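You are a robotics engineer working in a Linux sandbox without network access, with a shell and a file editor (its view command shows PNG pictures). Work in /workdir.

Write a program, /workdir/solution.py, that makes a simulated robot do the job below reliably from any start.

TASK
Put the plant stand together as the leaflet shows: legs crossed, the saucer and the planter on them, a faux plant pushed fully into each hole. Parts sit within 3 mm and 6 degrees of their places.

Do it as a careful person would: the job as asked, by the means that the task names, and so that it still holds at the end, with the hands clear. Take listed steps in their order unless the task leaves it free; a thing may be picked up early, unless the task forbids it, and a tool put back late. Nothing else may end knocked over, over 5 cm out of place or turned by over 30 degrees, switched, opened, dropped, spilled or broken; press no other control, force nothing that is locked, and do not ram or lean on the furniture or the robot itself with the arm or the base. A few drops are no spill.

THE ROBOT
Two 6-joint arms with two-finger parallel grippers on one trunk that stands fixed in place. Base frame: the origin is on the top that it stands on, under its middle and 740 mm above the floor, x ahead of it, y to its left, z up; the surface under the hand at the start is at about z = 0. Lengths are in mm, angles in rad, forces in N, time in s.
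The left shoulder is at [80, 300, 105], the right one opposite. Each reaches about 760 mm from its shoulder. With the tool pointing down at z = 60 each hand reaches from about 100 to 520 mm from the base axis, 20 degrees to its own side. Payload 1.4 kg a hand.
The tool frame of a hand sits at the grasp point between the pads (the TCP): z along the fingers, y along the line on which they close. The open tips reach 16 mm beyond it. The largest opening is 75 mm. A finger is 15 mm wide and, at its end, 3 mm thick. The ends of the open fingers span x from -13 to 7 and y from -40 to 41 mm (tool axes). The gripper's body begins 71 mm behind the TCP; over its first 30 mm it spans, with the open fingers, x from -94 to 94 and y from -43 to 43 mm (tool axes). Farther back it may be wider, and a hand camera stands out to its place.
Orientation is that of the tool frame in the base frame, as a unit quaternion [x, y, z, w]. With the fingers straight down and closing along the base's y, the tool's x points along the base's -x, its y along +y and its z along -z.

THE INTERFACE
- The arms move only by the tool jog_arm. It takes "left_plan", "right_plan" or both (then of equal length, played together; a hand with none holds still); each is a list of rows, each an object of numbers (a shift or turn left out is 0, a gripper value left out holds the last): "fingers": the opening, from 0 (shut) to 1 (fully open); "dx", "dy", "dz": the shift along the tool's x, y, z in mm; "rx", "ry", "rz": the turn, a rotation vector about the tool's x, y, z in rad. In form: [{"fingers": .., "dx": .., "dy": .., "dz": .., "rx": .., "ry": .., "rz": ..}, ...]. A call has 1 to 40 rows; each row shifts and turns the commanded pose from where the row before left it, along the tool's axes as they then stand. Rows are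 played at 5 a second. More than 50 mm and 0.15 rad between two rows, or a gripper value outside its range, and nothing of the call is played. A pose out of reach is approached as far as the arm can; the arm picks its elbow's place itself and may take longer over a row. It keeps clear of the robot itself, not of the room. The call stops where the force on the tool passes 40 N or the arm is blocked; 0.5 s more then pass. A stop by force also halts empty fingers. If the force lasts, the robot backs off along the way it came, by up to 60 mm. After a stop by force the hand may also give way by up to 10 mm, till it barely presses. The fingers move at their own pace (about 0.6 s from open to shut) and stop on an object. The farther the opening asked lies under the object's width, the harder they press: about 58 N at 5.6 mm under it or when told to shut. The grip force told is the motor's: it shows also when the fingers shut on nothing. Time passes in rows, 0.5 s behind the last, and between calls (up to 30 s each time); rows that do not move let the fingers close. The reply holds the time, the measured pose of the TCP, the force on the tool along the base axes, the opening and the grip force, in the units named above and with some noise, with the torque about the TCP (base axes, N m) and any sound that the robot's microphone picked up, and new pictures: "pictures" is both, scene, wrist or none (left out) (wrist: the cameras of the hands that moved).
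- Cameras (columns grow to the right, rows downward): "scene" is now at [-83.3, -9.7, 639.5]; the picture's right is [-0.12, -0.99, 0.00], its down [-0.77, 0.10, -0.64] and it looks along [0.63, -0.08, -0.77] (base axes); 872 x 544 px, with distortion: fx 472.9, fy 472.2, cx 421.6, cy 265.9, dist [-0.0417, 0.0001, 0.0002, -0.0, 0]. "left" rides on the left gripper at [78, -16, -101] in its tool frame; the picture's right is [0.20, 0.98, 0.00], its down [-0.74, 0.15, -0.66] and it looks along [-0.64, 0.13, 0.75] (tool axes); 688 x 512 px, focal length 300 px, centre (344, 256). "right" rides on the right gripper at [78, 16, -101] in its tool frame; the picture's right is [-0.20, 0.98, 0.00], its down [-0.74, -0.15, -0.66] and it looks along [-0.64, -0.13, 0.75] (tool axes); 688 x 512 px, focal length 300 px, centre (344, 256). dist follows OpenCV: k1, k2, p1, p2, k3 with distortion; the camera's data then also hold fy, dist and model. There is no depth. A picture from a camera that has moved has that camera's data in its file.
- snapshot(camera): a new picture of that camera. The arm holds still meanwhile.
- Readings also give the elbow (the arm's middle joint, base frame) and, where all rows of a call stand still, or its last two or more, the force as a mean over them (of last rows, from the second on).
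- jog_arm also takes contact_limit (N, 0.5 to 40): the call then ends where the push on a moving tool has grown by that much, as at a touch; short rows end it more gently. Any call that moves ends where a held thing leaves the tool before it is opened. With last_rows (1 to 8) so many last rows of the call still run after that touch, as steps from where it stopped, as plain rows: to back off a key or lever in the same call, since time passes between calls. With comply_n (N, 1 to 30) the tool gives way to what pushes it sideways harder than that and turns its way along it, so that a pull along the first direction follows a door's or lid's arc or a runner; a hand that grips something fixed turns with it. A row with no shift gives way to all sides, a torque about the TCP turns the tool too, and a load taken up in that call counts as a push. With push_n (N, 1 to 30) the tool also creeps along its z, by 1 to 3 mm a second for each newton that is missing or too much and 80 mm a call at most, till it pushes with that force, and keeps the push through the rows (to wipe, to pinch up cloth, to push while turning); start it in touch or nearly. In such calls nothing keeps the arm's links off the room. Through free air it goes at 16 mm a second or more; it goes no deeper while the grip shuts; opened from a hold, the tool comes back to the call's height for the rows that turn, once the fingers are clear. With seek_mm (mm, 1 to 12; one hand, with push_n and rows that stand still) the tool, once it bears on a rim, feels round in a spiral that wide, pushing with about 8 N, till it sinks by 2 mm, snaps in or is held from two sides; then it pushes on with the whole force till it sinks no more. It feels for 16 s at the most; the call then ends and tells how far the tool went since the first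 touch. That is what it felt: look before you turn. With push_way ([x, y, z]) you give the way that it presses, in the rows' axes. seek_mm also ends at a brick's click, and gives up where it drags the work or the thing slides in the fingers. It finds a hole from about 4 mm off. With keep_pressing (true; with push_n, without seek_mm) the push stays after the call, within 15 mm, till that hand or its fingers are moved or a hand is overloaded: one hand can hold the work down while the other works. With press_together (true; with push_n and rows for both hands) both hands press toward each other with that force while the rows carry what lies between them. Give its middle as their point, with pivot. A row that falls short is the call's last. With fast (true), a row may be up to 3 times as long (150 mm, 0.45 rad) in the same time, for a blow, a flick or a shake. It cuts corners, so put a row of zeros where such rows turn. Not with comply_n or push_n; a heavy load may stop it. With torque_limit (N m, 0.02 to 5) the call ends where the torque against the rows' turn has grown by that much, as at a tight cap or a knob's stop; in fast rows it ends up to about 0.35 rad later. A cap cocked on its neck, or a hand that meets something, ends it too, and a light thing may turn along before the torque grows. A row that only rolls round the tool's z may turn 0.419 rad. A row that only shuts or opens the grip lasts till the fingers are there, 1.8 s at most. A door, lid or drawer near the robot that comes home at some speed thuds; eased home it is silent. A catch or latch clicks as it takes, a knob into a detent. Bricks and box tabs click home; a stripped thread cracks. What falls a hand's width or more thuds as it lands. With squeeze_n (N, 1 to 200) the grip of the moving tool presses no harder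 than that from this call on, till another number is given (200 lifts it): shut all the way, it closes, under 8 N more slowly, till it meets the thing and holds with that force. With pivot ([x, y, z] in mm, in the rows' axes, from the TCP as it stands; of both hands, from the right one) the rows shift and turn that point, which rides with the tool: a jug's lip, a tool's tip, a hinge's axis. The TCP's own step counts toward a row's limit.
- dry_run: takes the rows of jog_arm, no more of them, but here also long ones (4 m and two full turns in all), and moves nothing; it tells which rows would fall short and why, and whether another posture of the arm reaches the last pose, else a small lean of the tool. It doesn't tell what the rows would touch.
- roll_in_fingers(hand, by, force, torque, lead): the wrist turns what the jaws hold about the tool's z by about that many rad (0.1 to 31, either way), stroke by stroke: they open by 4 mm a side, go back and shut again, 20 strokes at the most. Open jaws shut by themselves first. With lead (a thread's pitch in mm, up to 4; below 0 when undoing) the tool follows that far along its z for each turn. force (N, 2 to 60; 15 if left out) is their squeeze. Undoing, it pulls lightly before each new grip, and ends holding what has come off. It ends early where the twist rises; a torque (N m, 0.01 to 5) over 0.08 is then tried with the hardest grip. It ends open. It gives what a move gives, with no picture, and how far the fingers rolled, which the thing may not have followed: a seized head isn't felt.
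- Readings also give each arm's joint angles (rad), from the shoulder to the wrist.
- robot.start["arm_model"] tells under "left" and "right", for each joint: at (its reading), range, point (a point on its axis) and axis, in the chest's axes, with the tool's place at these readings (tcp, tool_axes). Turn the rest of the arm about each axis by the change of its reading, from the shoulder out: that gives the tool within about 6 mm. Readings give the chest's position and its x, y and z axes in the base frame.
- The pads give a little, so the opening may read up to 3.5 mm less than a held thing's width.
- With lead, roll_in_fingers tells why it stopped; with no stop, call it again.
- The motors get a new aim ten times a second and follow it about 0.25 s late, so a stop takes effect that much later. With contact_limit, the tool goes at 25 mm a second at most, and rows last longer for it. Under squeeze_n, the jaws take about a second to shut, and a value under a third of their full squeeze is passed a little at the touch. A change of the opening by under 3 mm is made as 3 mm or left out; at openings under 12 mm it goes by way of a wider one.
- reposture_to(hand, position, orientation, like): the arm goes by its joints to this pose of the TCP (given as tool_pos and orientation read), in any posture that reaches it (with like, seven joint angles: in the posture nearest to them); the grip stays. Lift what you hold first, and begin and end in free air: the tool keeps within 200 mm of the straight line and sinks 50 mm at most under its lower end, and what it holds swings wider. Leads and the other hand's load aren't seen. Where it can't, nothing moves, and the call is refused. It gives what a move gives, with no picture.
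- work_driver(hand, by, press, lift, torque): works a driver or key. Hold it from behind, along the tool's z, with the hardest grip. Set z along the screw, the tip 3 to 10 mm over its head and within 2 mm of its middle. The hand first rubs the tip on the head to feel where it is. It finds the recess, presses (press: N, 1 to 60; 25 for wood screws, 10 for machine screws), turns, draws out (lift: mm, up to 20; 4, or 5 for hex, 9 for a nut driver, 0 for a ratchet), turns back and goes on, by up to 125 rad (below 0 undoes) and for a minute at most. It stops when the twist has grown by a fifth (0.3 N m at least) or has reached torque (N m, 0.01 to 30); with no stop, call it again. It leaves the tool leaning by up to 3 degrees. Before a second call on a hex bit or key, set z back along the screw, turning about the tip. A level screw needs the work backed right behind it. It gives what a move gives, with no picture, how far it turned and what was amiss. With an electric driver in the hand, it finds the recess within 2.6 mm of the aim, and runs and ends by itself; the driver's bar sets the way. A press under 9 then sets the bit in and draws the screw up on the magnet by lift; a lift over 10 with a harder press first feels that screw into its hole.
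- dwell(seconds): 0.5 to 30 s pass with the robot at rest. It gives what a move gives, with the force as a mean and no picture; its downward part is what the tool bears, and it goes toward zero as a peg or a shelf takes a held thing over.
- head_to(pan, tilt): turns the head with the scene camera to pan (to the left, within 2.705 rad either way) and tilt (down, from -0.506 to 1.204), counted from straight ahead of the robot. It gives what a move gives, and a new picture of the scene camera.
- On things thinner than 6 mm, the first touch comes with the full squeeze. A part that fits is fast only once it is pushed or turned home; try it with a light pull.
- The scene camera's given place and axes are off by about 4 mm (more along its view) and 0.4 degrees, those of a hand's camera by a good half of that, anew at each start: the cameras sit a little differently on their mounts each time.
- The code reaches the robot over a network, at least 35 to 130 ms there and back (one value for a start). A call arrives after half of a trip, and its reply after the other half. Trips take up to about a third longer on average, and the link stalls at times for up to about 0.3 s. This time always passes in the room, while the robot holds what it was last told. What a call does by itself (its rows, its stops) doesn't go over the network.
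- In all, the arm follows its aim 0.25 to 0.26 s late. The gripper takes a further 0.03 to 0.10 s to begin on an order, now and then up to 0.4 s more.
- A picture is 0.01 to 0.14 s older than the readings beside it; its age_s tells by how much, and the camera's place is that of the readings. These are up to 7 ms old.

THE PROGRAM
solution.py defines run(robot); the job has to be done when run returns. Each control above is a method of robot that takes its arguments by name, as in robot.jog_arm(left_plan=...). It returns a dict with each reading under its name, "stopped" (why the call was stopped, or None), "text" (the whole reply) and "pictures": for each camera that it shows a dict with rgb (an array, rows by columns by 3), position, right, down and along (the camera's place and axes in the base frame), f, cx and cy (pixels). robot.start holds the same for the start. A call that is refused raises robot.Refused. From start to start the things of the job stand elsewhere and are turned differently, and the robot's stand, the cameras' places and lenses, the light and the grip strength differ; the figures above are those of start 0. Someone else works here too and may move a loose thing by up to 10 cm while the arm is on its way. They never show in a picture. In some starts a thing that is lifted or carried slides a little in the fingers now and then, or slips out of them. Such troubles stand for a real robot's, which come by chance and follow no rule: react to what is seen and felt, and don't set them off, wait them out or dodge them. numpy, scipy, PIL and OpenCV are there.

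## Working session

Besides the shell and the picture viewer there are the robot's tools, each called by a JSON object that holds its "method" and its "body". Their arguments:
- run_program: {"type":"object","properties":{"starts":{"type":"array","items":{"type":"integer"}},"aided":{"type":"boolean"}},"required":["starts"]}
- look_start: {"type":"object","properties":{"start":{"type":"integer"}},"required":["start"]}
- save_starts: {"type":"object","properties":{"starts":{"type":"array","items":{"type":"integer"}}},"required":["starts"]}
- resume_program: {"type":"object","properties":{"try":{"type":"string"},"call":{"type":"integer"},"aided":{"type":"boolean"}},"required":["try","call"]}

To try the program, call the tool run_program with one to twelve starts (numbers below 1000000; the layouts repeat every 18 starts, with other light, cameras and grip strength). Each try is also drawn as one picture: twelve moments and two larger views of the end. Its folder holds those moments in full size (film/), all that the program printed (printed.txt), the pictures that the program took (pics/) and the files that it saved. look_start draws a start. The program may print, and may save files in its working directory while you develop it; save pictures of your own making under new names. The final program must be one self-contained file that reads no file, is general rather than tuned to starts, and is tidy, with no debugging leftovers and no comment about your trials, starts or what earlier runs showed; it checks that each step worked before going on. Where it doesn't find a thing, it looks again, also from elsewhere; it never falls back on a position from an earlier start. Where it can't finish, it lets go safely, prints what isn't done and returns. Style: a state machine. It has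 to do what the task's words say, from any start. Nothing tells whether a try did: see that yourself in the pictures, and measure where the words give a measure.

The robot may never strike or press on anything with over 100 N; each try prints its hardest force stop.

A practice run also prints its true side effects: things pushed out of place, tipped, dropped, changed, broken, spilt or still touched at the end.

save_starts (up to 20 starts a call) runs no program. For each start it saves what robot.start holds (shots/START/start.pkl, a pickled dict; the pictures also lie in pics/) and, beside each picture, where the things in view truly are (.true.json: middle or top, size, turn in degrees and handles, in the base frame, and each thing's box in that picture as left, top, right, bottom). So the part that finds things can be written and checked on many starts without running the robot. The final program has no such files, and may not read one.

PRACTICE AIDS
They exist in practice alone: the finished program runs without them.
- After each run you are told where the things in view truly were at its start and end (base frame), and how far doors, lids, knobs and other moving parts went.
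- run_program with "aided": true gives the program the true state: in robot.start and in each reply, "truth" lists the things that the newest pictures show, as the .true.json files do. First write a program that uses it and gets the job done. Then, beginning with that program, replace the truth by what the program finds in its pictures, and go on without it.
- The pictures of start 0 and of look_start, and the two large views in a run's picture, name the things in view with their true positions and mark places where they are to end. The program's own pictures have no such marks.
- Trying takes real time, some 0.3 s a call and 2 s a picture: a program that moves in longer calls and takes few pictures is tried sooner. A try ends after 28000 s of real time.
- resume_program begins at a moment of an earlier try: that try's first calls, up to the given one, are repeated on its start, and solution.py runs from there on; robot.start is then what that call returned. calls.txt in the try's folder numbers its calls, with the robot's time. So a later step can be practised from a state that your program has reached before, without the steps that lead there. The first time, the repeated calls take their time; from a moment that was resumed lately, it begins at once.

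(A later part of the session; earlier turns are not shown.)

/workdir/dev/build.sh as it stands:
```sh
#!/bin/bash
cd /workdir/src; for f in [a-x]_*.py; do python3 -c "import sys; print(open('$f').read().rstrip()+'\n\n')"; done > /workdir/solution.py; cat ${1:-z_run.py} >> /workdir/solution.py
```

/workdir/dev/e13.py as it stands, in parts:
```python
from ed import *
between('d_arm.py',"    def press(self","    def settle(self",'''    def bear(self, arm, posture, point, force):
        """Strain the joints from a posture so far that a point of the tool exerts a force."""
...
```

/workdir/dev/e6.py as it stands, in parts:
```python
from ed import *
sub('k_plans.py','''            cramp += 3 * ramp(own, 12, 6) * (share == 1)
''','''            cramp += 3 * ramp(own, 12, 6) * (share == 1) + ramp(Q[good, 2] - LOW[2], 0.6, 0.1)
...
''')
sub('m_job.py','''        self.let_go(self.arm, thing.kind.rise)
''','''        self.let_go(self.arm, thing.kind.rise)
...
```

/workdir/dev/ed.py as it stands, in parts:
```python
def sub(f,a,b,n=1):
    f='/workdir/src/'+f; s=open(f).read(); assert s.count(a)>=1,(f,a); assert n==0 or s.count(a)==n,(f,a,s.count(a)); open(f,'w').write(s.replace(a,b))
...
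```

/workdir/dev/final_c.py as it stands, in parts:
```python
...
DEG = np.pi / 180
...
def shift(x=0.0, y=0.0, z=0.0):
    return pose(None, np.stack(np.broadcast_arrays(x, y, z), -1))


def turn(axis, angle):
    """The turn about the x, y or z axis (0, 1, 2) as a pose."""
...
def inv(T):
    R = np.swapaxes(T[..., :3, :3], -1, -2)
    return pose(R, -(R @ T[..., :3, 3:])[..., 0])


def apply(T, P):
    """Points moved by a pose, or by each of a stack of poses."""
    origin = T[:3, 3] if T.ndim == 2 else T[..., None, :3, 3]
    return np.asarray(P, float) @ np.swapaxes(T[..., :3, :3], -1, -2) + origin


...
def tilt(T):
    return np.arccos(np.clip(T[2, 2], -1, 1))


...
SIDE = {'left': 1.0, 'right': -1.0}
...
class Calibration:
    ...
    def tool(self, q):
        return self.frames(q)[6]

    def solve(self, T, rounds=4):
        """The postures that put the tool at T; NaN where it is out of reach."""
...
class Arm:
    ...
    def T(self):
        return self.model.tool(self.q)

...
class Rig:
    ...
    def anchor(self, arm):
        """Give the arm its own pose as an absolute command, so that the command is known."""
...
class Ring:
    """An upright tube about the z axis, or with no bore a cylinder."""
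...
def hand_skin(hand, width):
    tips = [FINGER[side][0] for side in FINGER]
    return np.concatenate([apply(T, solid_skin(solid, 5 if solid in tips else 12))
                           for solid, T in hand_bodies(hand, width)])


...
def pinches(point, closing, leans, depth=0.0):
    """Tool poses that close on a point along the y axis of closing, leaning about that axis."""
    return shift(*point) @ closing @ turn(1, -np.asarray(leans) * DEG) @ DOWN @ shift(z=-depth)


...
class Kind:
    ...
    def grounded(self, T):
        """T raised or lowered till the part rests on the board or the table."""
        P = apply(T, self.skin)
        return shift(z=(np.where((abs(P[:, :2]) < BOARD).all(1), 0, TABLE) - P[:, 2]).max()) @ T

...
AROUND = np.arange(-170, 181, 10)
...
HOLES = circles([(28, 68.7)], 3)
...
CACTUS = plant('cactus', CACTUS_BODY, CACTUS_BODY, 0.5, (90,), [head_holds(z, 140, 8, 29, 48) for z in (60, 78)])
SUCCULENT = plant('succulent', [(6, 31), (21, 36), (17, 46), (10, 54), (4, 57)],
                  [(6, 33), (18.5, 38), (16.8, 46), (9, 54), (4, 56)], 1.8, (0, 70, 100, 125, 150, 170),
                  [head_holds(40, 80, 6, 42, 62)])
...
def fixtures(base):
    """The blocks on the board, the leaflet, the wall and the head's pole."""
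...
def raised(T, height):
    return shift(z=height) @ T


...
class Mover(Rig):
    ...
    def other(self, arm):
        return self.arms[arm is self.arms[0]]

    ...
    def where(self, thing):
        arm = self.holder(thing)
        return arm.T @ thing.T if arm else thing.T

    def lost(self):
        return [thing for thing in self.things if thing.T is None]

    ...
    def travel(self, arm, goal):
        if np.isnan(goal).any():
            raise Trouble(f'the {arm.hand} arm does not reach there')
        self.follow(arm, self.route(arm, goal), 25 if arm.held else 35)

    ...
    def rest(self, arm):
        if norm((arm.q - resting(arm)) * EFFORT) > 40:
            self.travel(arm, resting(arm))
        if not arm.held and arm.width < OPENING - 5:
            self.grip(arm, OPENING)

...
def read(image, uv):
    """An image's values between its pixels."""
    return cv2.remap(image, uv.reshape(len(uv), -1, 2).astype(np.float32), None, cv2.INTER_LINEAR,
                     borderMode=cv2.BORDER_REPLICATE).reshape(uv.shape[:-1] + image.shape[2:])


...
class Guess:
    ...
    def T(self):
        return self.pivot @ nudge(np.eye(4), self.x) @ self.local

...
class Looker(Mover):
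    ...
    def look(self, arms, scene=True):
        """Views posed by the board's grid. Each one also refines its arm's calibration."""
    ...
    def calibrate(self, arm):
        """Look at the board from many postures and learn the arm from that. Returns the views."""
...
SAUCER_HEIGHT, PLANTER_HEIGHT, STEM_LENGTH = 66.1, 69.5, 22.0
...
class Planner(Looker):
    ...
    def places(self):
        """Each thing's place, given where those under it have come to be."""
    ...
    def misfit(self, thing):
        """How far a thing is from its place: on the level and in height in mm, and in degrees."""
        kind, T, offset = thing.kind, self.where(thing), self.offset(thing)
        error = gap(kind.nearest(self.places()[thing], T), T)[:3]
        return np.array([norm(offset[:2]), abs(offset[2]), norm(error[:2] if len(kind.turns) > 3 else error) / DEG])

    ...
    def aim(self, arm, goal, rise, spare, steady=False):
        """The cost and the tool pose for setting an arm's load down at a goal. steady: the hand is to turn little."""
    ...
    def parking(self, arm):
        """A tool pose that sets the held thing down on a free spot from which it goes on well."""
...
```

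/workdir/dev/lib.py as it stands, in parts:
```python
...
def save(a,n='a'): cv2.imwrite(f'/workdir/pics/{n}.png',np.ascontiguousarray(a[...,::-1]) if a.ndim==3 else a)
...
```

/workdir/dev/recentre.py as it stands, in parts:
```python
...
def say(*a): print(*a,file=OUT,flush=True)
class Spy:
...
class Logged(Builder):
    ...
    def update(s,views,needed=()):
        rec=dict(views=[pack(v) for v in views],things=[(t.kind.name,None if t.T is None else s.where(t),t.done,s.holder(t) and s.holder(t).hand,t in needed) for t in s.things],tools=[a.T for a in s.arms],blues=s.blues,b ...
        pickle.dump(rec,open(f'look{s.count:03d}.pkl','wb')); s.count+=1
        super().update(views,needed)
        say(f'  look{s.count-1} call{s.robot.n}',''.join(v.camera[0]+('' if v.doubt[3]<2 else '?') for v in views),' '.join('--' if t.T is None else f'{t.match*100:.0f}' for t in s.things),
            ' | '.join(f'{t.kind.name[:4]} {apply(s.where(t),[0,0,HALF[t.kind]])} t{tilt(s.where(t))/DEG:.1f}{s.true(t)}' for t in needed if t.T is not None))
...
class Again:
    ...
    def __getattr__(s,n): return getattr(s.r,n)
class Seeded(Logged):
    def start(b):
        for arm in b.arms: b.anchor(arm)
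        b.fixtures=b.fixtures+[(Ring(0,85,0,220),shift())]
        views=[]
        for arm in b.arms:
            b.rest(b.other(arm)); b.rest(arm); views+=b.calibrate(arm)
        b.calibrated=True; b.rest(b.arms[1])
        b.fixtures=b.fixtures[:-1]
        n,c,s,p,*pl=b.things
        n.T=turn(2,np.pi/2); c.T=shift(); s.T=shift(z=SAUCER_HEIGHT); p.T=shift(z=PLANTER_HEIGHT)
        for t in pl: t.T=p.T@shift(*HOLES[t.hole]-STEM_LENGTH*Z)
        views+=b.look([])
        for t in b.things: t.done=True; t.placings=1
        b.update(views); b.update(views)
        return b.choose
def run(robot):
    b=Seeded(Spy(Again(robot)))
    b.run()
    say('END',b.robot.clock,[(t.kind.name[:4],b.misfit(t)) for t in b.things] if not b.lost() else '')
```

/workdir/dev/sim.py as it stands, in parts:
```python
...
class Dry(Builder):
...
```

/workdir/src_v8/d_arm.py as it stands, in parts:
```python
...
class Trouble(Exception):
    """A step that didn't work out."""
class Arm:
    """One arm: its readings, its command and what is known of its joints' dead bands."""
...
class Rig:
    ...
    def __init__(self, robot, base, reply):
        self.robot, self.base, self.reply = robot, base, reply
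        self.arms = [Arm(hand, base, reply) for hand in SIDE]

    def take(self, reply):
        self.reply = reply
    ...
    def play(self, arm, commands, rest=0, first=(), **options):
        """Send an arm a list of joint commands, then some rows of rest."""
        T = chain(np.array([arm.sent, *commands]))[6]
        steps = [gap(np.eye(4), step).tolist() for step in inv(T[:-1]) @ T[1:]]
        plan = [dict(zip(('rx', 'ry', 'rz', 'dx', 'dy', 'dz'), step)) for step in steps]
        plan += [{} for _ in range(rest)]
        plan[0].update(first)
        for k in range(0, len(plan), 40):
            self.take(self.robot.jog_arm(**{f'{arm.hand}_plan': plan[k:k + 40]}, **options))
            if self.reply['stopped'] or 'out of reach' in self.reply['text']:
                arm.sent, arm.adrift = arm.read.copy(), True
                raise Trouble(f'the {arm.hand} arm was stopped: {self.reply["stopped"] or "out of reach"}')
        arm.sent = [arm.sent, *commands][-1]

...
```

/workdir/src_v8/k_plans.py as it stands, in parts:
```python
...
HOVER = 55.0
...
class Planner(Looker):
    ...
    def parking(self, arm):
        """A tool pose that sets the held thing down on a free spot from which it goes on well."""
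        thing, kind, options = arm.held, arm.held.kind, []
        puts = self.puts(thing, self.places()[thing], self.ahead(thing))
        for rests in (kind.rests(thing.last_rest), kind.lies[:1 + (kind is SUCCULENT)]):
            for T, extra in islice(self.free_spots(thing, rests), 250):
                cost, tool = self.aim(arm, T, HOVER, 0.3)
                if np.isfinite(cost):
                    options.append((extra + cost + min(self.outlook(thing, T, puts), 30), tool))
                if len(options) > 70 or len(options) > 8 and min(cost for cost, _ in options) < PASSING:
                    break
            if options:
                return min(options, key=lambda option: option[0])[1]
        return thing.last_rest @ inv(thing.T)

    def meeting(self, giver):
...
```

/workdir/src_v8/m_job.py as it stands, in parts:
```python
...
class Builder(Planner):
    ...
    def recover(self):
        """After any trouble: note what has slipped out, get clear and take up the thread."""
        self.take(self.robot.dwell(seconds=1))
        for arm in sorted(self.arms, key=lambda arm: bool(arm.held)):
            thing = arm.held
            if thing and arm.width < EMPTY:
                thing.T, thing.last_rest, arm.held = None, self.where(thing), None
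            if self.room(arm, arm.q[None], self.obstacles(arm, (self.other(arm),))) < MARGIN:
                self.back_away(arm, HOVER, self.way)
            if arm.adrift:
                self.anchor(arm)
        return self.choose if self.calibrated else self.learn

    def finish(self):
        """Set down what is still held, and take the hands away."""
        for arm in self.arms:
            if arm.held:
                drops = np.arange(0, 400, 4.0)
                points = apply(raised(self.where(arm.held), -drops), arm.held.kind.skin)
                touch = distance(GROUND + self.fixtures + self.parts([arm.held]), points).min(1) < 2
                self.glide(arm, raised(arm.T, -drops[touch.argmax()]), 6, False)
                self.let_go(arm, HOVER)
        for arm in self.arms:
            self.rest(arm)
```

```bash
cd /workdir/runs/040_start120; ls pics | grep png | awk -F_ '$1>=368 && $1<=425' | tr '\n' ' '; sed -n '520,552p' calls.txt | tr '\n' ';'
python - <<'EOF'
from PIL import Image, ImageDraw
import glob
names=[f for f in sorted(glob.glob('pics/*.png')) if 370<=int(f[5:8])<=412]
print(names)
names=names[:16]
W,H=480,340
S=Image.new('RGB',(W*4,H*4))
for i,n in enumerate(names):
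    im=Image.open(n).convert('RGB').resize((W,H)); ImageDraw.Draw(im).text((4,4),n,fill=(255,0,0)); S.paste(im,(i%4*W,i//4*H))
S.save('/tmp/s120.png')
EOF
```

```text
368_scene.png 372_left.png 372_right.png 373_scene.png 378_left.png 379_scene.png 381_left.png 382_scene.png 390_left.png 391_scene.png 395_left.png 395_right.png 396_scene.png 400_left.png 401_scene.png 409_left.png 410_scene.png 416_left.png 417_scene.png 423_left.png 424_scene.png 520 1041.9 s jog_arm;521 1042.0 s snapshot;522 1048.7 s jog_arm;523 1050.6 s jog_arm;524 1052.1 s dwell;525 1055.5 s jog_arm;526 1056.2 s reposture_to;527 1057.0 s jog_arm;528 1057.1 s snapshot;529 1063.9 s jog_arm;530 1066.0 s jog_arm;531 1067.5 s dwell;532 1070.9 s jog_arm;533 1071.6 s reposture_to;534 1072.4 s jog_arm;535 1072.5 s snapshot;536 1079.2 s jog_arm;537 1081.1 s jog_arm;538 1082.7 s dwell;539 1086.3 s jog_arm;540 1087.8 s dwell;541 1091.2 s jog_arm;542 1091.9 s reposture_to;543 1095.9 s jog_arm;544 1098.5 s jog_arm;545 1103.1 s jog_arm;546 1103.8 s jog_arm;547 1106.4 s jog_arm;548 1107.2 s jog_arm;549 1112.0 s jog_arm;550 1112.7 s jog_arm;551 1112.8 s snapshot;552 1117.1 s jog_arm;['pics/372_left.png', 'pics/372_right.png', 'pics/373_scene.png', 'pics/378_left.png', 'pics/379_scene.png', 'pics/381_left.png', 'pics/382_scene.png', 'pics/390_left.png', 'pics/391_scene.png', 'pics/395_left.png', 'pics/395_right.png', 'pics/396_scene.png', 'pics/400_left.png', 'pics/401_scene.png', 'pics/409_left.png', 'pics/410_scene.png']
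```

View /tmp/s120.png

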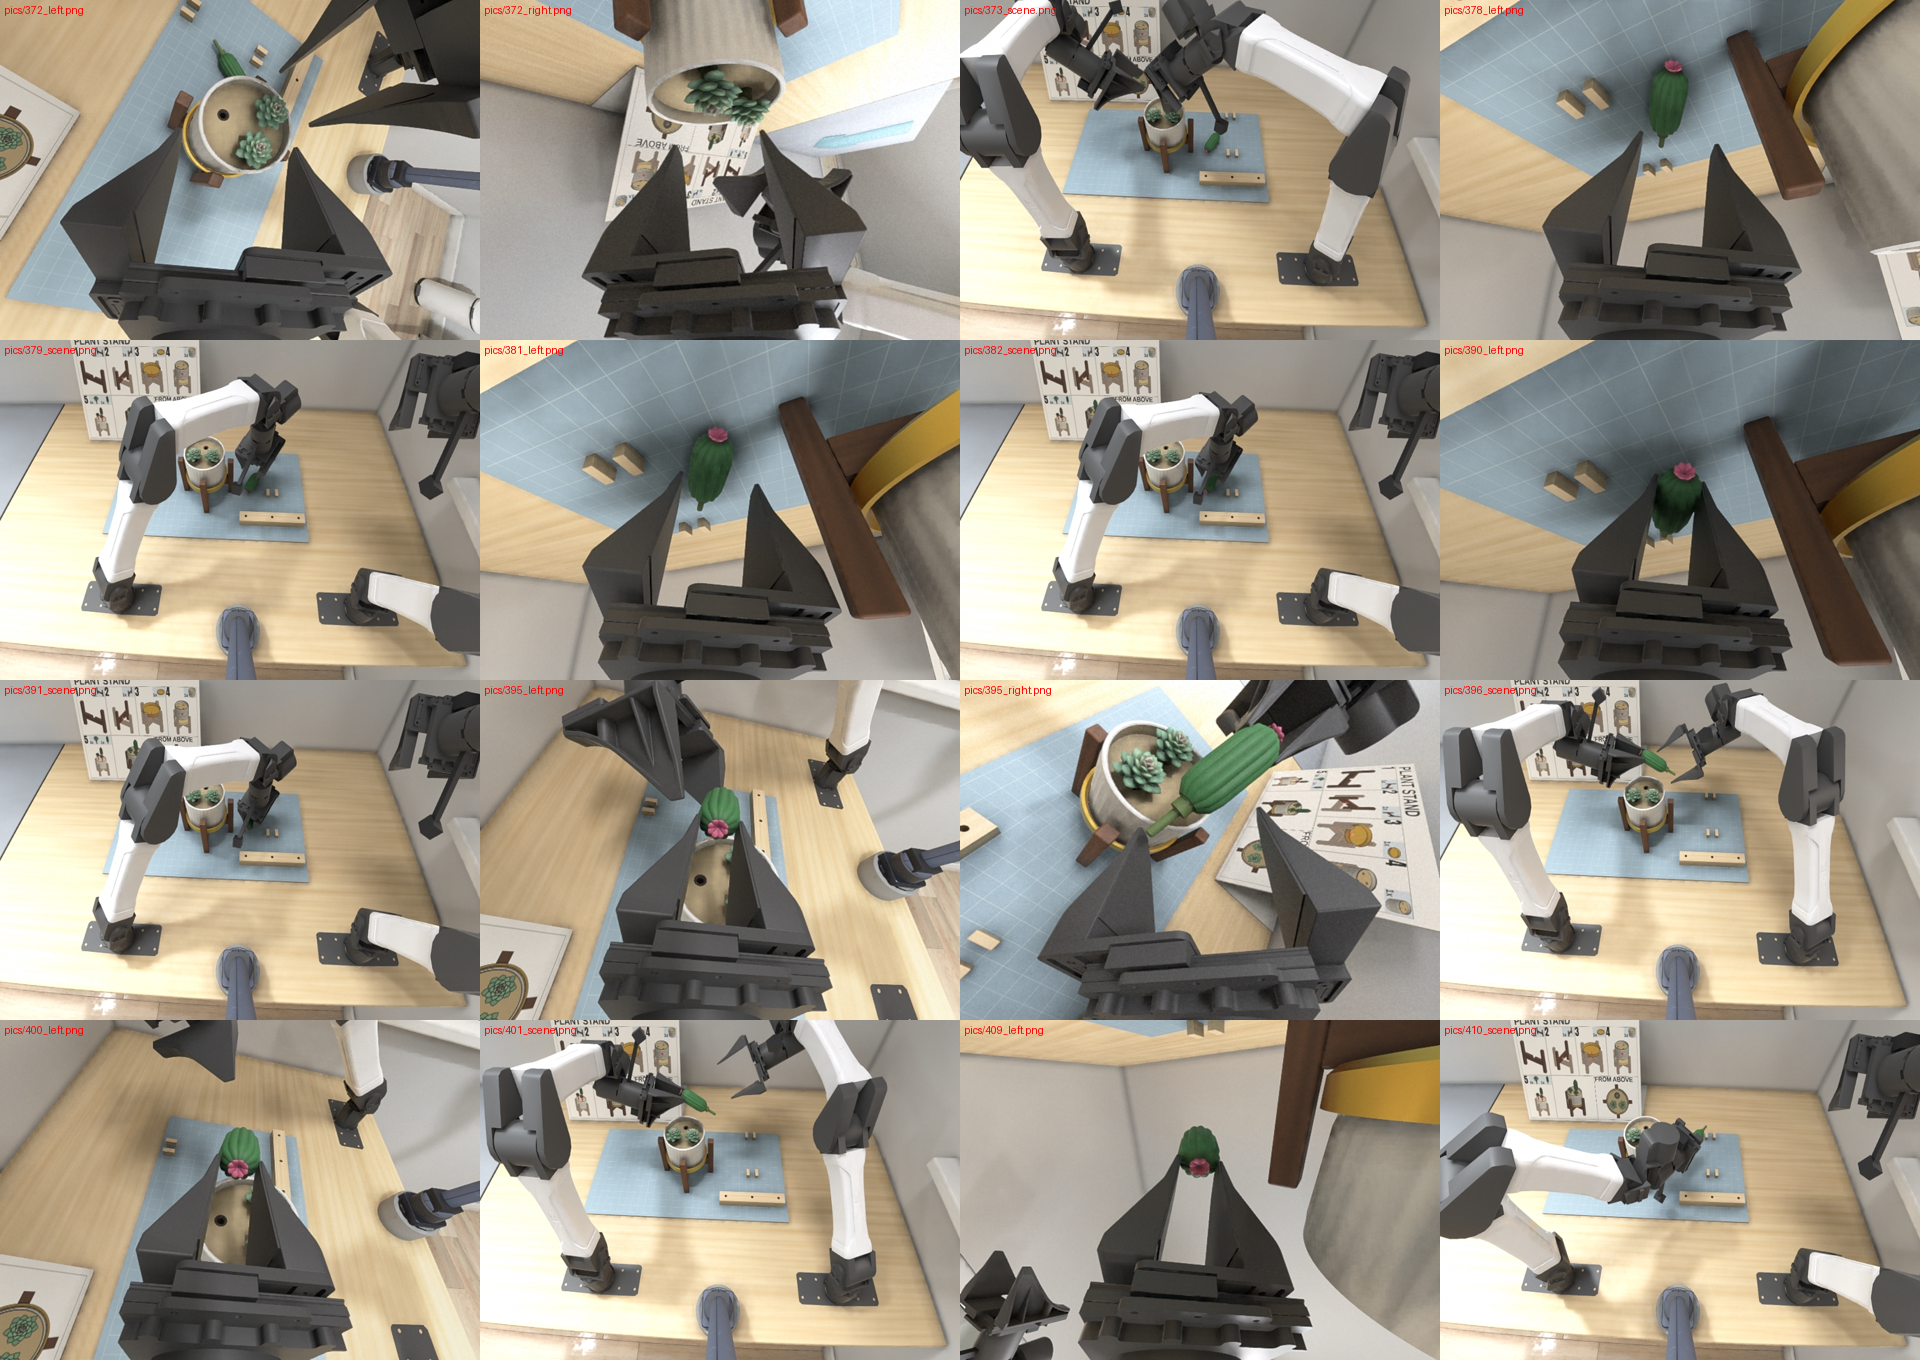

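View /workdir/runs/040_start120/film/05_849s.png

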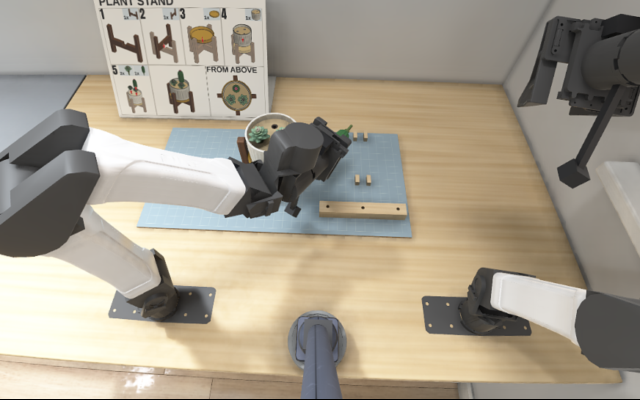

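```bash
cd /workdir/dev; cat sim.py; echo ------; cat u3.py; echo -----; cat ../runs/040_start120/pics/395_left.json; cat ../runs/040_start120/pics/409_left.json
```

```text
"""Kinematic dry run of the state machine on the true layouts: ideal arm, perfect sight."""
from lib import *
class R:
    class Refused(Exception): pass
    def dwell(s,**k): return None
class Dry(Builder):
    def __init__(s,n):
        T=truth(n); mat=[t for t in T if 'board' in t['name']][0]['centre']
        st=pickle.load(open(f'/workdir/shots/{n}/start.pkl','rb'))
        Planner.__init__(s,R(),shift(-mat[0],-mat[1],-6),st); s.calibrated=True; s.surveys=s.seatings=0; s.log=[]
        tr=[from_truth(t,mat) for t in T if t['name'] in KINDS]
        if n==7: t=Thing(SUCCULENT); t.T=shift(-214.6,-251.5,-6); tr.append(t)
        for t in s.things:
            k=[u for u in tr if u.kind is t.kind][0]; tr.remove(k); t.T=k.T
        for a in s.arms: a.read=a.sent=np.array([0.1*SIDE[a.hand],-0.45,-0.1,-0.25,0,0]); a.adrift=False
    def take(s,r): pass
    def start(s): return s.choose
    def follow(s,arm,path,pace,free=True): arm.read=arm.sent=np.array(path[-1])
    def settle(s,arm,goal,point=None,allowed=None,tries=0): arm.read=arm.sent=arm.model.solve(goal); return np.zeros(6)
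    def press(s,*a): pass
    def shove(s,*a): pass
    def grip(s,arm,w,f=0): arm.width=w or s.thing.kind.widths[s.hold]
    def look(s,*a): return [View.__new__(View)]
    def update(s,v,needed=()):
        for t in s.things: t.match=1
    def seat(s):
        s.settle(s.arm,s.target()); return s.release
    def approach(s):
        k=s.thing.kind; G=s.where(s.thing)@s.grasp; g=k.grasps[s.hold]
        s.log.append(f'{k.name[:4]}{s.thing.hole if s.thing.hole else ""}:{s.arm.hand[0].upper()} {np.arccos(-g[2,2])/DEG:.0f}/{np.arccos(-G[2,2])/DEG:.0f}'); return super().approach()
    def best_pick(s,*a):
        r=super().best_pick(*a); s.cost=r[0]; return r
    def take_hold(s): s.log[-1]+=f' c{s.cost:.1f} p{s.arm.model.solve(raised(s.arm.T,s.height))[2]-LOW[2]:.2f}'; return super().take_hold()
    def carry(s):
        m=s.arm.model; s.log[-1]+=f' e{m.solve(raised(s.goal,s.thing.kind.rise))[2]-LOW[2]:.2f}'; return super().carry()
    def park(s): r=super().park(); s.log.append(f'PARK{s.thing.T[:2,3].round()}'); return r
    def offer(s): r=super().offer(); T=s.where(s.thing); s.log.append(f'OFFER{T[:3,3].round()} t{tilt(T)/DEG:.0f}'); return r
    def viewpoint(s,*a):
        r=super().viewpoint(*a)
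        if not r: s.log.append('NOVIEW')
        return r
if __name__=='__main__':
  for n in eval(sys.argv[1]):
    t0=time.time(); d=Dry(n); d.run(); print(n,' | '.join(d.log),f'{time.time()-t0:.0f}s',flush=True)
------
"""Offline: the notched frame has fallen over; which way round does it end?"""
from sim import *
import io,contextlib
class Stop(Dry):
    def choose(s):
        s.judge(); return None if s.things[0].done else super().choose()
rng=np.random.default_rng(2)
for k in range(int(sys.argv[1])):
    n=[16,1,3,4,6,14,8,7,5,13,0,2][k%12]; d=Stop(n); c=d.things[0]; others=d.fixtures+d.parts([c])
    for i in range(200):
        s=rng.choice([-1,1]); c.T=NOTCHED.grounded(shift(*rng.normal(0,12,2))@turn(2,rng.normal(0,.3))@turn(2,np.pi/2)@turn(0,s*np.pi/2))
        if distance(others,apply(c.T,NOTCHED.skin)).min()>1: break
    else: continue
    out=io.StringIO()
    with contextlib.redirect_stdout(out): d.run()
    print(n,s,c.done,round(heading(c.T)/DEG),' | '.join(d.log),out.getvalue().split('\n')[:-2][:2],flush=True)
-----
{"position": [407.2, 171.3, 349.3], "right": [-0.9829, -0.0452, 0.1785], "down": [-0.1238, 0.8798, -0.4591], "along": [-0.1363, -0.4733, -0.8703], "f": 299.7, "cx": 344.0, "cy": 256.0, "age_s": 0.034}{"position": [245.1, 42.4, 85.2], "right": [0.5098, 0.8602, -0.008], "down": [-0.4076, 0.2498, 0.8783], "along": [0.7575, -0.4446, 0.478], "f": 299.7, "cx": 344.0, "cy": 256.0, "age_s": 0.047}
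```

```bash
cd /workdir; cat src/a_geometry.py src/e_solids.py
```

```text
"""Puts the plant stand together: legs crossed, the saucer and the planter on them, a plant in each hole.

The arms are calibrated on the board's grid, and the parts are found by fitting their outlines to
the pictures. While one hand sets a part in, the other hand's camera measures it. The states of the
job are the methods of Builder, at the end of the file. Lengths are in mm and angles in rad.
"""
from functools import lru_cache
from itertools import islice, permutations, product

import cv2
import numpy as np
from scipy.ndimage import map_coordinates, uniform_filter
from scipy.sparse.csgraph import dijkstra
from scipy.spatial import ConvexHull

# ---------------------------------------------------------------- geometry

DEG = np.pi / 180
Z, LEVEL = np.array([0.0, 0.0, 1.0]), np.array([1.0, 1.0, 0.0])


def rot(v):
    return cv2.Rodrigues(np.asarray(v, float))[0]


def rotvec(R):
    return cv2.Rodrigues(np.ascontiguousarray(R))[0].ravel()


def pose(R=None, p=(0, 0, 0)):
    """A 4 x 4 pose, or a stack of them."""
    R, p = np.eye(3) if R is None else np.asarray(R), np.asarray(p, float)
    T = np.zeros(np.broadcast_shapes(R.shape[:-2], p.shape[:-1]) + (4, 4))
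    T[..., :3, :3], T[..., :3, 3], T[..., 3, 3] = R, p, 1
    return T


def shift(x=0.0, y=0.0, z=0.0):
    return pose(None, np.stack(np.broadcast_arrays(x, y, z), -1))


def turn(axis, angle):
    """The turn about the x, y or z axis (0, 1, 2) as a pose."""
    angle = np.asarray(angle, float)
    i, j = (axis + 1) % 3, (axis + 2) % 3
    T = np.zeros(angle.shape + (4, 4))
    T[..., axis, axis] = T[..., 3, 3] = 1
    T[..., i, i] = T[..., j, j] = np.cos(angle)
    T[..., j, i] = np.sin(angle)
    T[..., i, j] = -T[..., j, i]
    return T


def inv(T):
    R = np.swapaxes(T[..., :3, :3], -1, -2)
    return pose(R, -(R @ T[..., :3, 3:])[..., 0])


def apply(T, P):
    """Points moved by a pose, or by each of a stack of poses."""
    origin = T[:3, 3] if T.ndim == 2 else T[..., None, :3, 3]
    return np.asarray(P, float) @ np.swapaxes(T[..., :3, :3], -1, -2) + origin


def nudge(T, x):
    """T turned by x[:3] about its own origin and shifted by x[3:], both in the outer axes."""
    return pose(rot(x[:3]) @ T[:3, :3], T[:3, 3] + x[3:])


def gap(A, B):
    """The nudge that takes A to B."""
    return np.r_[rotvec(B[:3, :3] @ A[:3, :3].T), B[:3, 3] - A[:3, 3]]


def norm(v):
    return np.linalg.norm(v, axis=-1)


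def unit(v):
    return v / np.maximum(norm(v), 1e-12)[..., None]


def wrap(angle, period=2 * np.pi):
    return (angle + period / 2) % period - period / 2


def heading(T):
    return np.arctan2(T[1, 0], T[0, 0])


def tilt(T):
    return np.arccos(np.clip(T[2, 2], -1, 1))


def frame_of(right, down, along, position):
    U, _, V = np.linalg.svd(np.array([right, down, along], float).T)
    return pose(U @ V, position)


def from_quaternion(quaternion, position):
    v, w = np.array(quaternion[:3], float), quaternion[3]
    return pose(rot(unit(v) * 2 * np.arctan2(norm(v), w)), position)


def spread(degrees, mm):
    """Standard deviations of a nudge."""
    return np.r_[np.broadcast_to(degrees, 3) * DEG, np.broadcast_to(mm, 3)]


# ---------------------------------------------------------------- kinematics
# Joints: yaw, shoulder, elbow, wrist pitch, wrist yaw, roll. At zero the upper arm stands
# upright and the tool points down. Positions count from the arm's own first joint.
# The elbow's range ends a little before the arm is stretched straight.

SIDE = {'left': 1.0, 'right': -1.0}
LOW = np.array([-2.55, -1.535, -1.27, -3.106, -1.535, -2.059])
HIGH = np.array([2.55, 2.059, 1.483, -0.035, 1.535, 2.059])
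AXES = (2, 1, 1, 1, 0, 2)
DOWN = pose(np.diag([-1.0, 1.0, -1.0]))
LINKS = np.array([shift(), shift(20), shift(z=264), shift(245, 0, 60), shift(z=-74), shift(),
                  DOWN @ shift(44, 0, 166.3)])


def arm_root(hand):
    return shift(60, 300 * SIDE[hand], 105)


def chain(q, links=LINKS):
    """The frames of the six links and of the tool, for one posture or a stack of them."""
    frames, T = [], links[0]
    for i, axis in enumerate(AXES):
        frames.append(T @ turn(axis, q[..., i]))
        T = frames[-1] @ links[i + 1]
    return frames + [T]


def inverse_kinematics(T):
    """The posture for a tool pose of the ideal arm; stretched out where it is too far."""
    wrist = T @ inv(LINKS[6])
    x, y, z = np.moveaxis(wrist[..., :3, 3], -1, 0)
    yaw = np.arctan2(y, x)
    M = turn(2, -yaw) @ wrist
    pitch = np.arctan2(M[..., 0, 2], M[..., 2, 2])
    r, z = np.hypot(x, y) - 20 + 74 * np.sin(pitch), z + 74 * np.cos(pitch)
    span = np.hypot(r, z)
    shoulder = np.arctan2(r, z) - np.arccos(np.clip((264**2 + span**2 - 245**2 - 60**2) / (528 * span), -1, 1))
    fore = np.arctan2(60, 245) - np.arctan2(z - 264 * np.cos(shoulder), r - 264 * np.sin(shoulder))
    return np.stack([yaw, shoulder, fore - shoulder, wrap(pitch - fore + np.pi / 2) - np.pi / 2,
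                     np.arcsin(np.clip(-M[..., 1, 2], -1, 1)),
                     np.arctan2(M[..., 1, 0], M[..., 1, 1])], -1)


def joint_room(q):
    """How far a posture is from the nearest joint limit."""
    return np.nan_to_num(np.minimum(q - LOW, HIGH - q).min(-1), nan=-1.0)


def tool_pose(position, azimuth=0.0, lean=0.0, side=0.0, roll=0.0):
    return (pose(None, position) @ turn(2, azimuth) @ turn(1, -np.asarray(lean)) @ turn(0, side)
            @ turn(2, roll) @ DOWN)


# ---------------------------------------------------------------- solids

class Hull:
    """A convex solid, given by its corners."""

    def __init__(self, corners):
        self.corners = np.array(corners, float)
        hull = ConvexHull(self.corners)
        self.planes, self.faces = np.unique(hull.equations.round(5), axis=0), hull.simplices

    def distance(self, P):
        return (P @ self.planes[:, :3].T + self.planes[:, 3]).max(-1)

    def blocks(self, eye, P):
        a, b = (Q @ self.planes[:, :3].T + self.planes[:, 3] for Q in (eye, P))
        t = a / np.where(a == b, 1e-9, a - b)
        return np.where(a >= b, t, 0).max(-1).clip(0) < np.where(a < b, t, 1).min(-1).clip(None, 1)

    def skin(self, pitch):
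        """Points on the surface, about pitch apart."""
        edges, faces = [self.corners], []
        for triangle in self.corners[self.faces]:
            n = int(2 * np.ptp(triangle, axis=0).max() / pitch) + 2
            share = np.array([(i, j, n - i - j) for i in range(n + 1) for j in range(n + 1 - i)]) / n
            edges.append(share[share.min(1) == 0] @ triangle)
            faces.append(share @ triangle)
        P = np.concatenate(edges + faces)
        return P[np.unique(np.floor(P / pitch), axis=0, return_index=True)[1]]


def box(x, y, z):
    return Hull(list(product(x, y, z)))


def circles(profile, count):
    """Points round the z axis for each (radius, z) of a profile."""
    angles = np.linspace(0, 2 * np.pi, count, endpoint=False)
    return np.array([(r * np.cos(a), r * np.sin(a), z) for r, z in profile for a in angles])


class Ring:
    """An upright tube about the z axis, or with no bore a cylinder."""

    def __init__(self, bore, radius, bottom, top):
        self.bore, self.radius, self.bottom, self.top = bore, radius, bottom, top
        self.corners = circles([(radius, bottom), (radius, top)], 72)

    def distance(self, P):
        r, z = norm(P[..., :2]), P[..., 2]
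        across = np.maximum(r - self.radius, self.bore - r if self.bore else -np.inf)
        along = np.maximum(self.bottom - z, z - self.top)
        return np.hypot(across.clip(0), along.clip(0)) + np.maximum(across, along).clip(None, 0)

    def blocks(self, eye, P):
        d = P - eye + 1e-9
        a, b = (d[:, :2]**2).sum(1), d[:, :2] @ eye[:2]
        root = np.sqrt(np.maximum(b * b - a * (eye[:2] @ eye[:2] - self.radius**2), 0))
        low, high = np.sort([(z - eye[2]) / d[:, 2] for z in (self.bottom, self.top)], 0)
        enter, leave = np.maximum((-b - root) / a, low).clip(0), np.minimum((root - b) / a, high).clip(None, 1)
        widest = np.maximum(*(norm(eye[:2] + t[:, None] * d[:, :2]) for t in (enter, leave)))
        return (enter < leave) & (widest > self.bore)

    def skin(self, pitch):
        P = []
        for r in np.linspace(self.radius, self.bore, int((self.radius - self.bore) / pitch) + 1):
            levels = np.linspace(self.bottom, self.top, int((self.top - self.bottom) / pitch) * (r == self.radius) + 2)
            P.append(circles([(r, z) for z in levels], int(2 * np.pi * r / pitch) + 4))
        return np.concatenate(P)


def distance(bodies, P, reach=25.0):
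    """The distance of points from the nearest of some (solid, pose) pairs, as far as reach."""
    flat = P.reshape(-1, 3)
    out, (x, y, z) = np.full(len(flat), reach), np.array(flat.T, np.float32, order='C')
    for solid, T in bodies:
        corners = apply(T, solid.corners)
        low, high = corners.min(0) - reach, corners.max(0) + reach
        near = np.flatnonzero((x > low[0]) & (x < high[0]) & (y > low[1]) & (y < high[1])
                              & (z > low[2]) & (z < high[2]))
        if len(near):
            out[near] = np.minimum(out[near], solid.distance(apply(inv(T), flat[near])))
    return out.reshape(P.shape[:-1])


def hidden(bodies, eye, P, slack=1.5):
    """Which points some (solid, pose) pairs hide from the eye."""
    P, out = P + slack * unit(eye - P), np.zeros(len(P), bool)
    for solid, T in bodies:
        out |= solid.blocks(apply(inv(T), eye), apply(inv(T), P))
    return out


# A finger by its sections: z, its back edge's x and its thickness.
FINGER_SECTIONS = ((15.4, -6, 2.8), (-14, -29, 7.2), (-36, -56, 17), (-58, -94, 25), (-70, -94, 25))
FINGER = {side: [Hull([(x, side * y, z) for z, back, thick in pair for x in (back, 6.6) for y in (0, thick)])
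                 for pair in zip(FINGER_SECTIONS, FINGER_SECTIONS[1:])] for side in (1, -1)}
PALM = [(box((-94, 6), (-43, 43), (-90, -68)), shift()), (Ring(0, 30, -150, -88), shift(-44)),
        (box((-96, -66), (-25, 25), (-110, -88)), shift()), (box((-16, 70), (-9, 9), (-128, -108)), shift())]
CAMERA_CASE = box((-18, 18), (-18, 18), (-30, 2))
# The links, each with its frame's number.
LIMBS = [(0, Ring(0, 53, -105, 45)), (1, box((-32, 32), (-34, 34), (0, 190))),
         (1, box((-42, 42), (-48, 48), (190, 306))), (2, box((-30, 280), (-32, 32), (25, 95))),
         (3, box((-35, 35), (-42, 42), (-40, 35))), (3, box((-35, 82), (-32, 32), (-105, -40)))]
LIMB_SKINS = [(i, solid.skin(25)) for i, solid in LIMBS[2:]]


def hand_bodies(hand, width):
    fingers = [(piece, shift(y=side * width / 2)) for side in FINGER for piece in FINGER[side]]
    return fingers + PALM + [(CAMERA_CASE, camera_mount(hand))]


@lru_cache(maxsize=None)
def solid_skin(solid, pitch):
    return solid.skin(pitch)


def hand_skin(hand, width):
    tips = [FINGER[side][0] for side in FINGER]
    return np.concatenate([apply(T, solid_skin(solid, 5 if solid in tips else 12))
                           for solid, T in hand_bodies(hand, width)])


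def arm_bodies(arm, q=None, width=None):
    frames = arm.model.frames(arm.q if q is None else q)
    return ([(solid, frames[i]) for i, solid in LIMBS]
            + [(solid, frames[6] @ T) for solid, T in hand_bodies(arm.hand, arm.width if width is None else width)])
```

```bash
cd /workdir/dev; export OMP_NUM_THREADS=1 OPENBLAS_NUM_THREADS=1; cat > u4.py <<'EOF'
"""Offline: a part has turned in the fingers; can it go to its place, or be set down?"""
from sim import *
def staged(n,k):
    d=Dry(n)
    for t in d.things[:k]: t.T=d.places()[t]; t.done=True
    return d
if __name__=='__main__':
  k=int(sys.argv[1]); zs=eval(sys.argv[2]); leans=eval(sys.argv[3])
  for n in eval(sys.argv[4]):
    for a in (0,1):
      for z in zs:
        row=[]
        for lean in leans:
            d=staged(n,k); t=d.things[k]; arm=d.arms[a]; t.last_rest=t.T; kind=t.kind
            arm.held=t; t.hold=0; arm.width=kind.widths[0]
            t.T=inv(pinches((0,0,z),shift(),[lean],8)[0])
            cost,_=d.aim(arm,d.places()[t],kind.rise,-0.4)
            t0=time.time(); tool=d.parking(arm) if np.isinf(cost) else None
            fb=tool is not None and np.allclose(tool,t.last_rest@inv(t.T))
            row.append(f'{lean}:'+('ok' if np.isfinite(cost) else 'FALLBACK' if fb else 'park'))
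        print(n,arm.hand[0],z,' '.join(row),flush=True)
EOF
time python u4.py 6 "[86]" "range(-60,61,10)" "[12]"
```

```text
12 l 86 -60:ok -50:ok -40:ok -30:ok -20:FALLBACK -10:FALLBACK 0:FALLBACK 10:FALLBACK 20:FALLBACK 30:ok 40:ok 50:ok 60:ok
12 r 86 -60:ok -50:park -40:park -30:FALLBACK -20:FALLBACK -10:FALLBACK 0:FALLBACK 10:FALLBACK 20:FALLBACK 30:FALLBACK 40:FALLBACK 50:ok 60:ok
real	1m2.993s
user	1m1.516s
sys	0m0.553s
```

```bash
cd /workdir/dev; export OMP_NUM_THREADS=1 OPENBLAS_NUM_THREADS=1; python - <<'EOF'
from ed import *
sub('k_plans.py','''        """A tool pose that sets the held thing down on a free spot from which it goes on well."""
''','''        """A tool pose that sets the held thing down on a free spot from which it goes on well.

        Where the hand would meet the ground first, the thing is set down tipped, as little as will do.
        """
''')
sub('k_plans.py','''        for rests in (kind.rests(thing.last_rest), kind.lies[:1 + (kind is SUCCULENT)]):
''','''        tipped = [turn(0, angle * DEG) @ turn(2, AROUND[2::3] * DEG) @ kind.lies[0] for angle in (15, 30, 40, 55)]
        for rests in (kind.rests(thing.last_rest), kind.lies[:1 + (kind is SUCCULENT)], *tipped):
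''')
sub('k_plans.py','''        return thing.last_rest @ inv(thing.T)
''','''        raise Trouble(f'there is no spot to set the {kind.name} down')
''')
sub('d_arm.py','''        self.arms = [Arm(hand, base, reply) for hand in SIDE]
''','''        self.arms = [Arm(hand, base, reply) for hand in SIDE]
        self.knocks = 0
''')
sub('d_arm.py','''                arm.sent, arm.adrift = arm.read.copy(), True
''','''                arm.sent, arm.adrift = arm.read.copy(), True
                self.knocks += 'force' in str(self.reply['stopped'])
''')
sub('m_job.py','''        """After any trouble: note what has slipped out, get clear and take up the thread."""''',
 '''        """After any trouble: note what has slipped out, get clear and go on, unless the arms keep knocking."""''')
sub('m_job.py','''        return self.choose if self.calibrated else self.learn
''','''        return self.finish if self.knocks > 2 else self.choose if self.calibrated else self.learn
''')
sub('m_job.py','''                points = apply(raised(self.where(arm.held), -drops), arm.held.kind.skin)
''','''                skin = np.r_[hand_skin(arm.hand, arm.width), apply(arm.held.T, arm.held.kind.skin)]
                points = apply(raised(arm.T, -drops), skin)
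''')
EOF
cat lib.py | head -20; ./build.sh
cat > u4.py <<'EOF'
"""Offline: a part has turned in the fingers; can it go to its place, or be set down?"""
from sim import *
def staged(n,k):
    d=Dry(n)
    for t in d.things[:k]: t.T=d.places()[t]; t.done=True
    return d
def probe(n,k,a,grasp,hold,place=True):
    d=staged(n,k); t=d.things[k]; arm=d.arms[a]; t.last_rest=t.T; kind=t.kind
    arm.held=t; t.hold=hold; arm.width=kind.widths[hold]; t.T=inv(grasp)
    if place and np.isfinite(d.aim(arm,d.places()[t],kind.rise,-0.4)[0]): return 'ok'
    t0=time.time()
    try: tool=d.parking(arm)
    except Trouble: return f'NONE({time.time()-t0:.0f}s)'
    try: d.arm=arm; d.travel(arm,arm.model.solve(raised(tool,HOVER))); way=''
    except Trouble: way='NOWAY'
    return f't{tilt(tool@t.T)/DEG:.0f}({time.time()-t0:.0f}s){way}'
if __name__=='__main__':
  k=int(sys.argv[1]); grasp=eval('lambda lean:'+sys.argv[2]); leans=eval(sys.argv[3])
  for n in eval(sys.argv[4]):
    for a in (0,1):
        print(n,'lr'[a],' '.join(f'{lean}:{probe(n,k,a,grasp(lean),int(sys.argv[5]))}' for lean in leans),flush=True)
EOF
(time python u4.py 6 "pinches((0,0,82),shift(),[lean],8)[0]" "range(-30,41,10)" "[12,0]" 0) > /tmp/u4a.txt 2>&1 &
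(time python u4.py 6 "pinches((0,0,60),shift(),[lean],8)[0]" "list(range(-30,41,10))+[140,160,180,200,220]" "[7]" 0) > /tmp/u4b.txt 2>&1; wait; cat /tmp/u4a.txt /tmp/u4b.txt
```

```text
import glob,pickle,sys,time,json,os
for f in sorted(glob.glob('/workdir/src/[a-x]_*.py')): exec(compile(open(f).read(),f,'exec'))
np.set_printoptions(precision=2,suppress=True,linewidth=170)
def save(a,n='a'): cv2.imwrite(f'/workdir/pics/{n}.png',np.ascontiguousarray(a[...,::-1]) if a.ndim==3 else a)
def truth(n):
    D={}
    for f in sorted(glob.glob(f'/workdir/shots/{n}/pics/*.true.json')):
        for t in json.load(open(f))['things']: D[(t['name'],tuple(t['centre']))]=t
    return list(D.values())
SOLIDS=[s for _,s in LIMBS]+[s for s,_ in hand_bodies('left',10)]
def unpack(d):
    v=View.__new__(View); v.__dict__.update(d); v.size=np.array(v.rgb.shape[1::-1]); v.robot=[(SOLIDS[i],T) for i,T in d['robot']]; return v
def crop(v,P,r,size=300,im=None):
    u,w=v.project(np.array([P],float))[0]; k=r*v.f[0]/apply(inv(v.T),P)[2]; s=size/2/k*(1 if v.camera=='scene' else -1)
    M=np.array([[s,0,size/2-s*u],[0,s,size/2-s*w]]); return cv2.warpAffine(v.rgb if im is None else im,M,(size,size),flags=cv2.INTER_CUBIC),M
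def grid(ims,cols):
    ims=list(ims)+[0*ims[0]]*(-len(ims)%cols); return np.vstack([np.hstack(ims[i:i+cols]) for i in range(0,len(ims),cols)])
KINDS={'notched leg frame':(NOTCHED,62.5),'crossing leg frame':(CROSSING,62.5),'gilt saucer':(SAUCER,8),'white planter':(PLANTER,41),'faux cactus':(CACTUS,49),'faux succulent':(SUCCULENT,28.5)}
def from_truth(t,mat):
    kind,h=KINDS[t['name']]; c=np.array(t['centre'])-[mat[0],mat[1],6]
12 l -30:ok -20:t75(7s) -10:t60(10s) 0:t60(10s) 10:t60(11s) 20:t64(10s) 30:ok 40:ok
12 r -30:t75(7s) -20:t75(7s) -10:t64(12s) 0:t60(12s) 10:t60(9s) 20:t60(9s) 30:t60(11s) 40:t83(7s)
0 l -30:t77(6s) -20:t77(7s) -10:t60(10s) 0:t60(11s) 10:t60(11s) 20:t60(11s) 30:t75(6s) 40:ok
0 r -30:t77(6s) -20:t75(7s) -10:t64(10s) 0:t60(10s) 10:t60(9s) 20:t64(9s) 30:t75(6s) 40:ok

real	4m0.460s
user	3m55.283s
sys	0m3.710s
7 l -30:t77(6s) -20:t75(7s) -10:t64(10s) 0:t60(12s) 10:t60(11s) 20:t60(11s) 30:t75(6s) 40:ok 140:t90(3s) 160:t105(8s) 180:t120(10s) 200:t120(11s) 220:t105(7s)
7 r -30:ok -20:t75(6s) -10:t64(11s) 0:t60(12s) 10:t56(13s) 20:t64(10s) 30:ok 40:ok 140:t90(3s) 160:t105(7s) 180:t120(8s) 200:t120(8s) 220:t105(7s)

real	3m8.272s
user	3m4.202s
sys	0m2.800s
```

```bash
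cd /workdir/dev; export OMP_NUM_THREADS=1 OPENBLAS_NUM_THREADS=1
(python u4.py 4 "pinches((0,0,40),shift(),[lean],6)[0]" "range(-180,180,20)" "[12]" 0; python u4.py 1 "pinches((69.5,0,108),shift(),[lean],3)[0]" "range(-180,180,30)" "[12]" 0 ) > /tmp/u4a.txt 2>&1 &
(python u4.py 2 "pinches((58.3,0,8),turn(2,np.pi/2),[lean],15.4)[0]" "range(-80,100,20)" "[12]" 0;  python u4.py 3 "pinches((52.7,0,72),turn(2,np.pi/2),[lean],15.4)[0]" "range(-80,100,20)" "[12]" 0; python u4.py 1 "pinches((69.5,0,108),turn(2,np.pi/2),[lean],3)[0]" "range(-180,180,30)" "[12]" 0) > /tmp/u4b.txt 2>&1; wait; cat /tmp/u4a.txt /tmp/u4b.txt
python - <<'EOF'
s=open('recentre.py').read()
s=s[:s.index('class Seeded')]+'''class Seeded(Logged):
    def start(b):
        for arm in b.arms: b.anchor(arm)
        arm=b.arms[0]; n,c,s,p,*pl=b.things; t=pl[2]
        t.T=inv(pinches((0,0,82),shift(),[20],8)[0]); arm.held=t; t.hold=int(np.flatnonzero(CACTUS.widths==29)[0]); t.last_rest=CACTUS.grounded(shift(36,-138)@turn(0,np.pi/2))
        b.fixtures=b.fixtures+[(Ring(0,85,0,180),shift())]
        views=[]
        b.rest(b.arms[1])
        for a in b.arms:
            b.rest(b.other(a)); b.rest(a); views+=b.calibrate(a)
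        b.calibrated=True; b.rest(b.arms[1])
        b.fixtures=b.fixtures[:-1]
        n.T=turn(2,np.pi/2); c.T=shift(); s.T=shift(z=SAUCER_HEIGHT); p.T=shift(z=PLANTER_HEIGHT)
        for u in pl[:2]: u.T=p.T@shift(*HOLES[u.hole]-STEM_LENGTH*Z)
        keep=t.T; t.T=None; arm.held=None
        for u in b.things[:-1]: u.done=True; u.placings=1
        b.update(views); b.update(views)
        t.T=keep; arm.held=t
        for k in range(3): b.update(b.look([arm]),[t]); say('in hand',t.match,inv(t.T)[:3,2],inv(t.T)[:3,3])
        return b.choose
def run(robot):
    b=Seeded(Spy(Again(robot)))
    b.run()
    say('END',b.robot.clock,[(t.kind.name[:4],b.misfit(t)) for t in b.things] if not b.lost() else '')
'''
open('turned.py','w').write(s)
EOF
./build.sh ../dev/turned.py
```

```text
12 l -180:NONE(9s) -160:NONE(9s) -140:NONE(9s) -120:NONE(10s) -100:t70(3s) -80:t70(3s) -60:t70(3s) -40:ok -20:ok 0:t0(2s) 20:ok 40:ok 60:ok 80:ok 100:t70(3s) 120:t70(3s) 140:NONE(10s) 160:NONE(9s)
12 r -180:NONE(10s) -160:NONE(10s) -140:NONE(11s) -120:NONE(11s) -100:t70(4s) -80:t70(5s) -60:t70(6s) -40:ok -20:t0(3s) 0:t0(3s) 20:t0(3s) 40:ok 60:ok 80:ok 100:ok 120:t70(4s) 140:NONE(11s) 160:NONE(12s)
12 l -180:NONE(17s) -150:NONE(17s) -120:t55(17s) -90:t15(10s) -60:t0(3s) -30:t0(3s) 0:t0(3s) 30:ok 60:NONE(18s) 90:NONE(16s) 120:NONE(16s) 150:NONE(16s)
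12 r -180:NONE(16s) -150:NONE(15s) -120:t55(15s) -90:t15(9s) -60:ok -30:ok 0:t0(3s) 30:t0(2s) 60:NONE(17s) 90:NONE(16s) 120:NONE(15s) 150:NONE(15s)
12 l -80:NONE(18s) -60:NONE(22s) -40:NONE(28s) -20:t0(5s) 0:ok 20:ok 40:ok 60:ok 80:NONE(20s)
12 r -80:NONE(20s) -60:NONE(21s) -40:NONE(25s) -20:t0(45s) 0:t0(6s) 20:t0(44s) 40:ok 60:ok 80:NONE(19s)
12 l -80:NONE(15s) -60:NONE(17s) -40:ok -20:t0(3s) 0:t0(3s) 20:ok 40:ok 60:ok 80:ok
12 r -80:NONE(14s) -60:NONE(15s) -40:NONE(15s) -20:t0(4s) 0:t0(4s) 20:t0(3s) 40:t0(19s) 60:ok 80:ok
12 l -180:NONE(15s) -150:NONE(14s) -120:NONE(15s) -90:t90(3s) -60:ok -30:ok 0:t0(2s) 30:ok 60:ok 90:t90(3s) 120:t30(11s) 150:NONE(15s)
12 r -180:NONE(16s) -150:NONE(15s) -120:NONE(15s) -90:t90(3s) -60:t0(2s) -30:t0(3s) 0:t0(3s) 30:t0(2s) 60:ok 90:t90(3s) 120:t30(10s) 150:NONE(15s)
```

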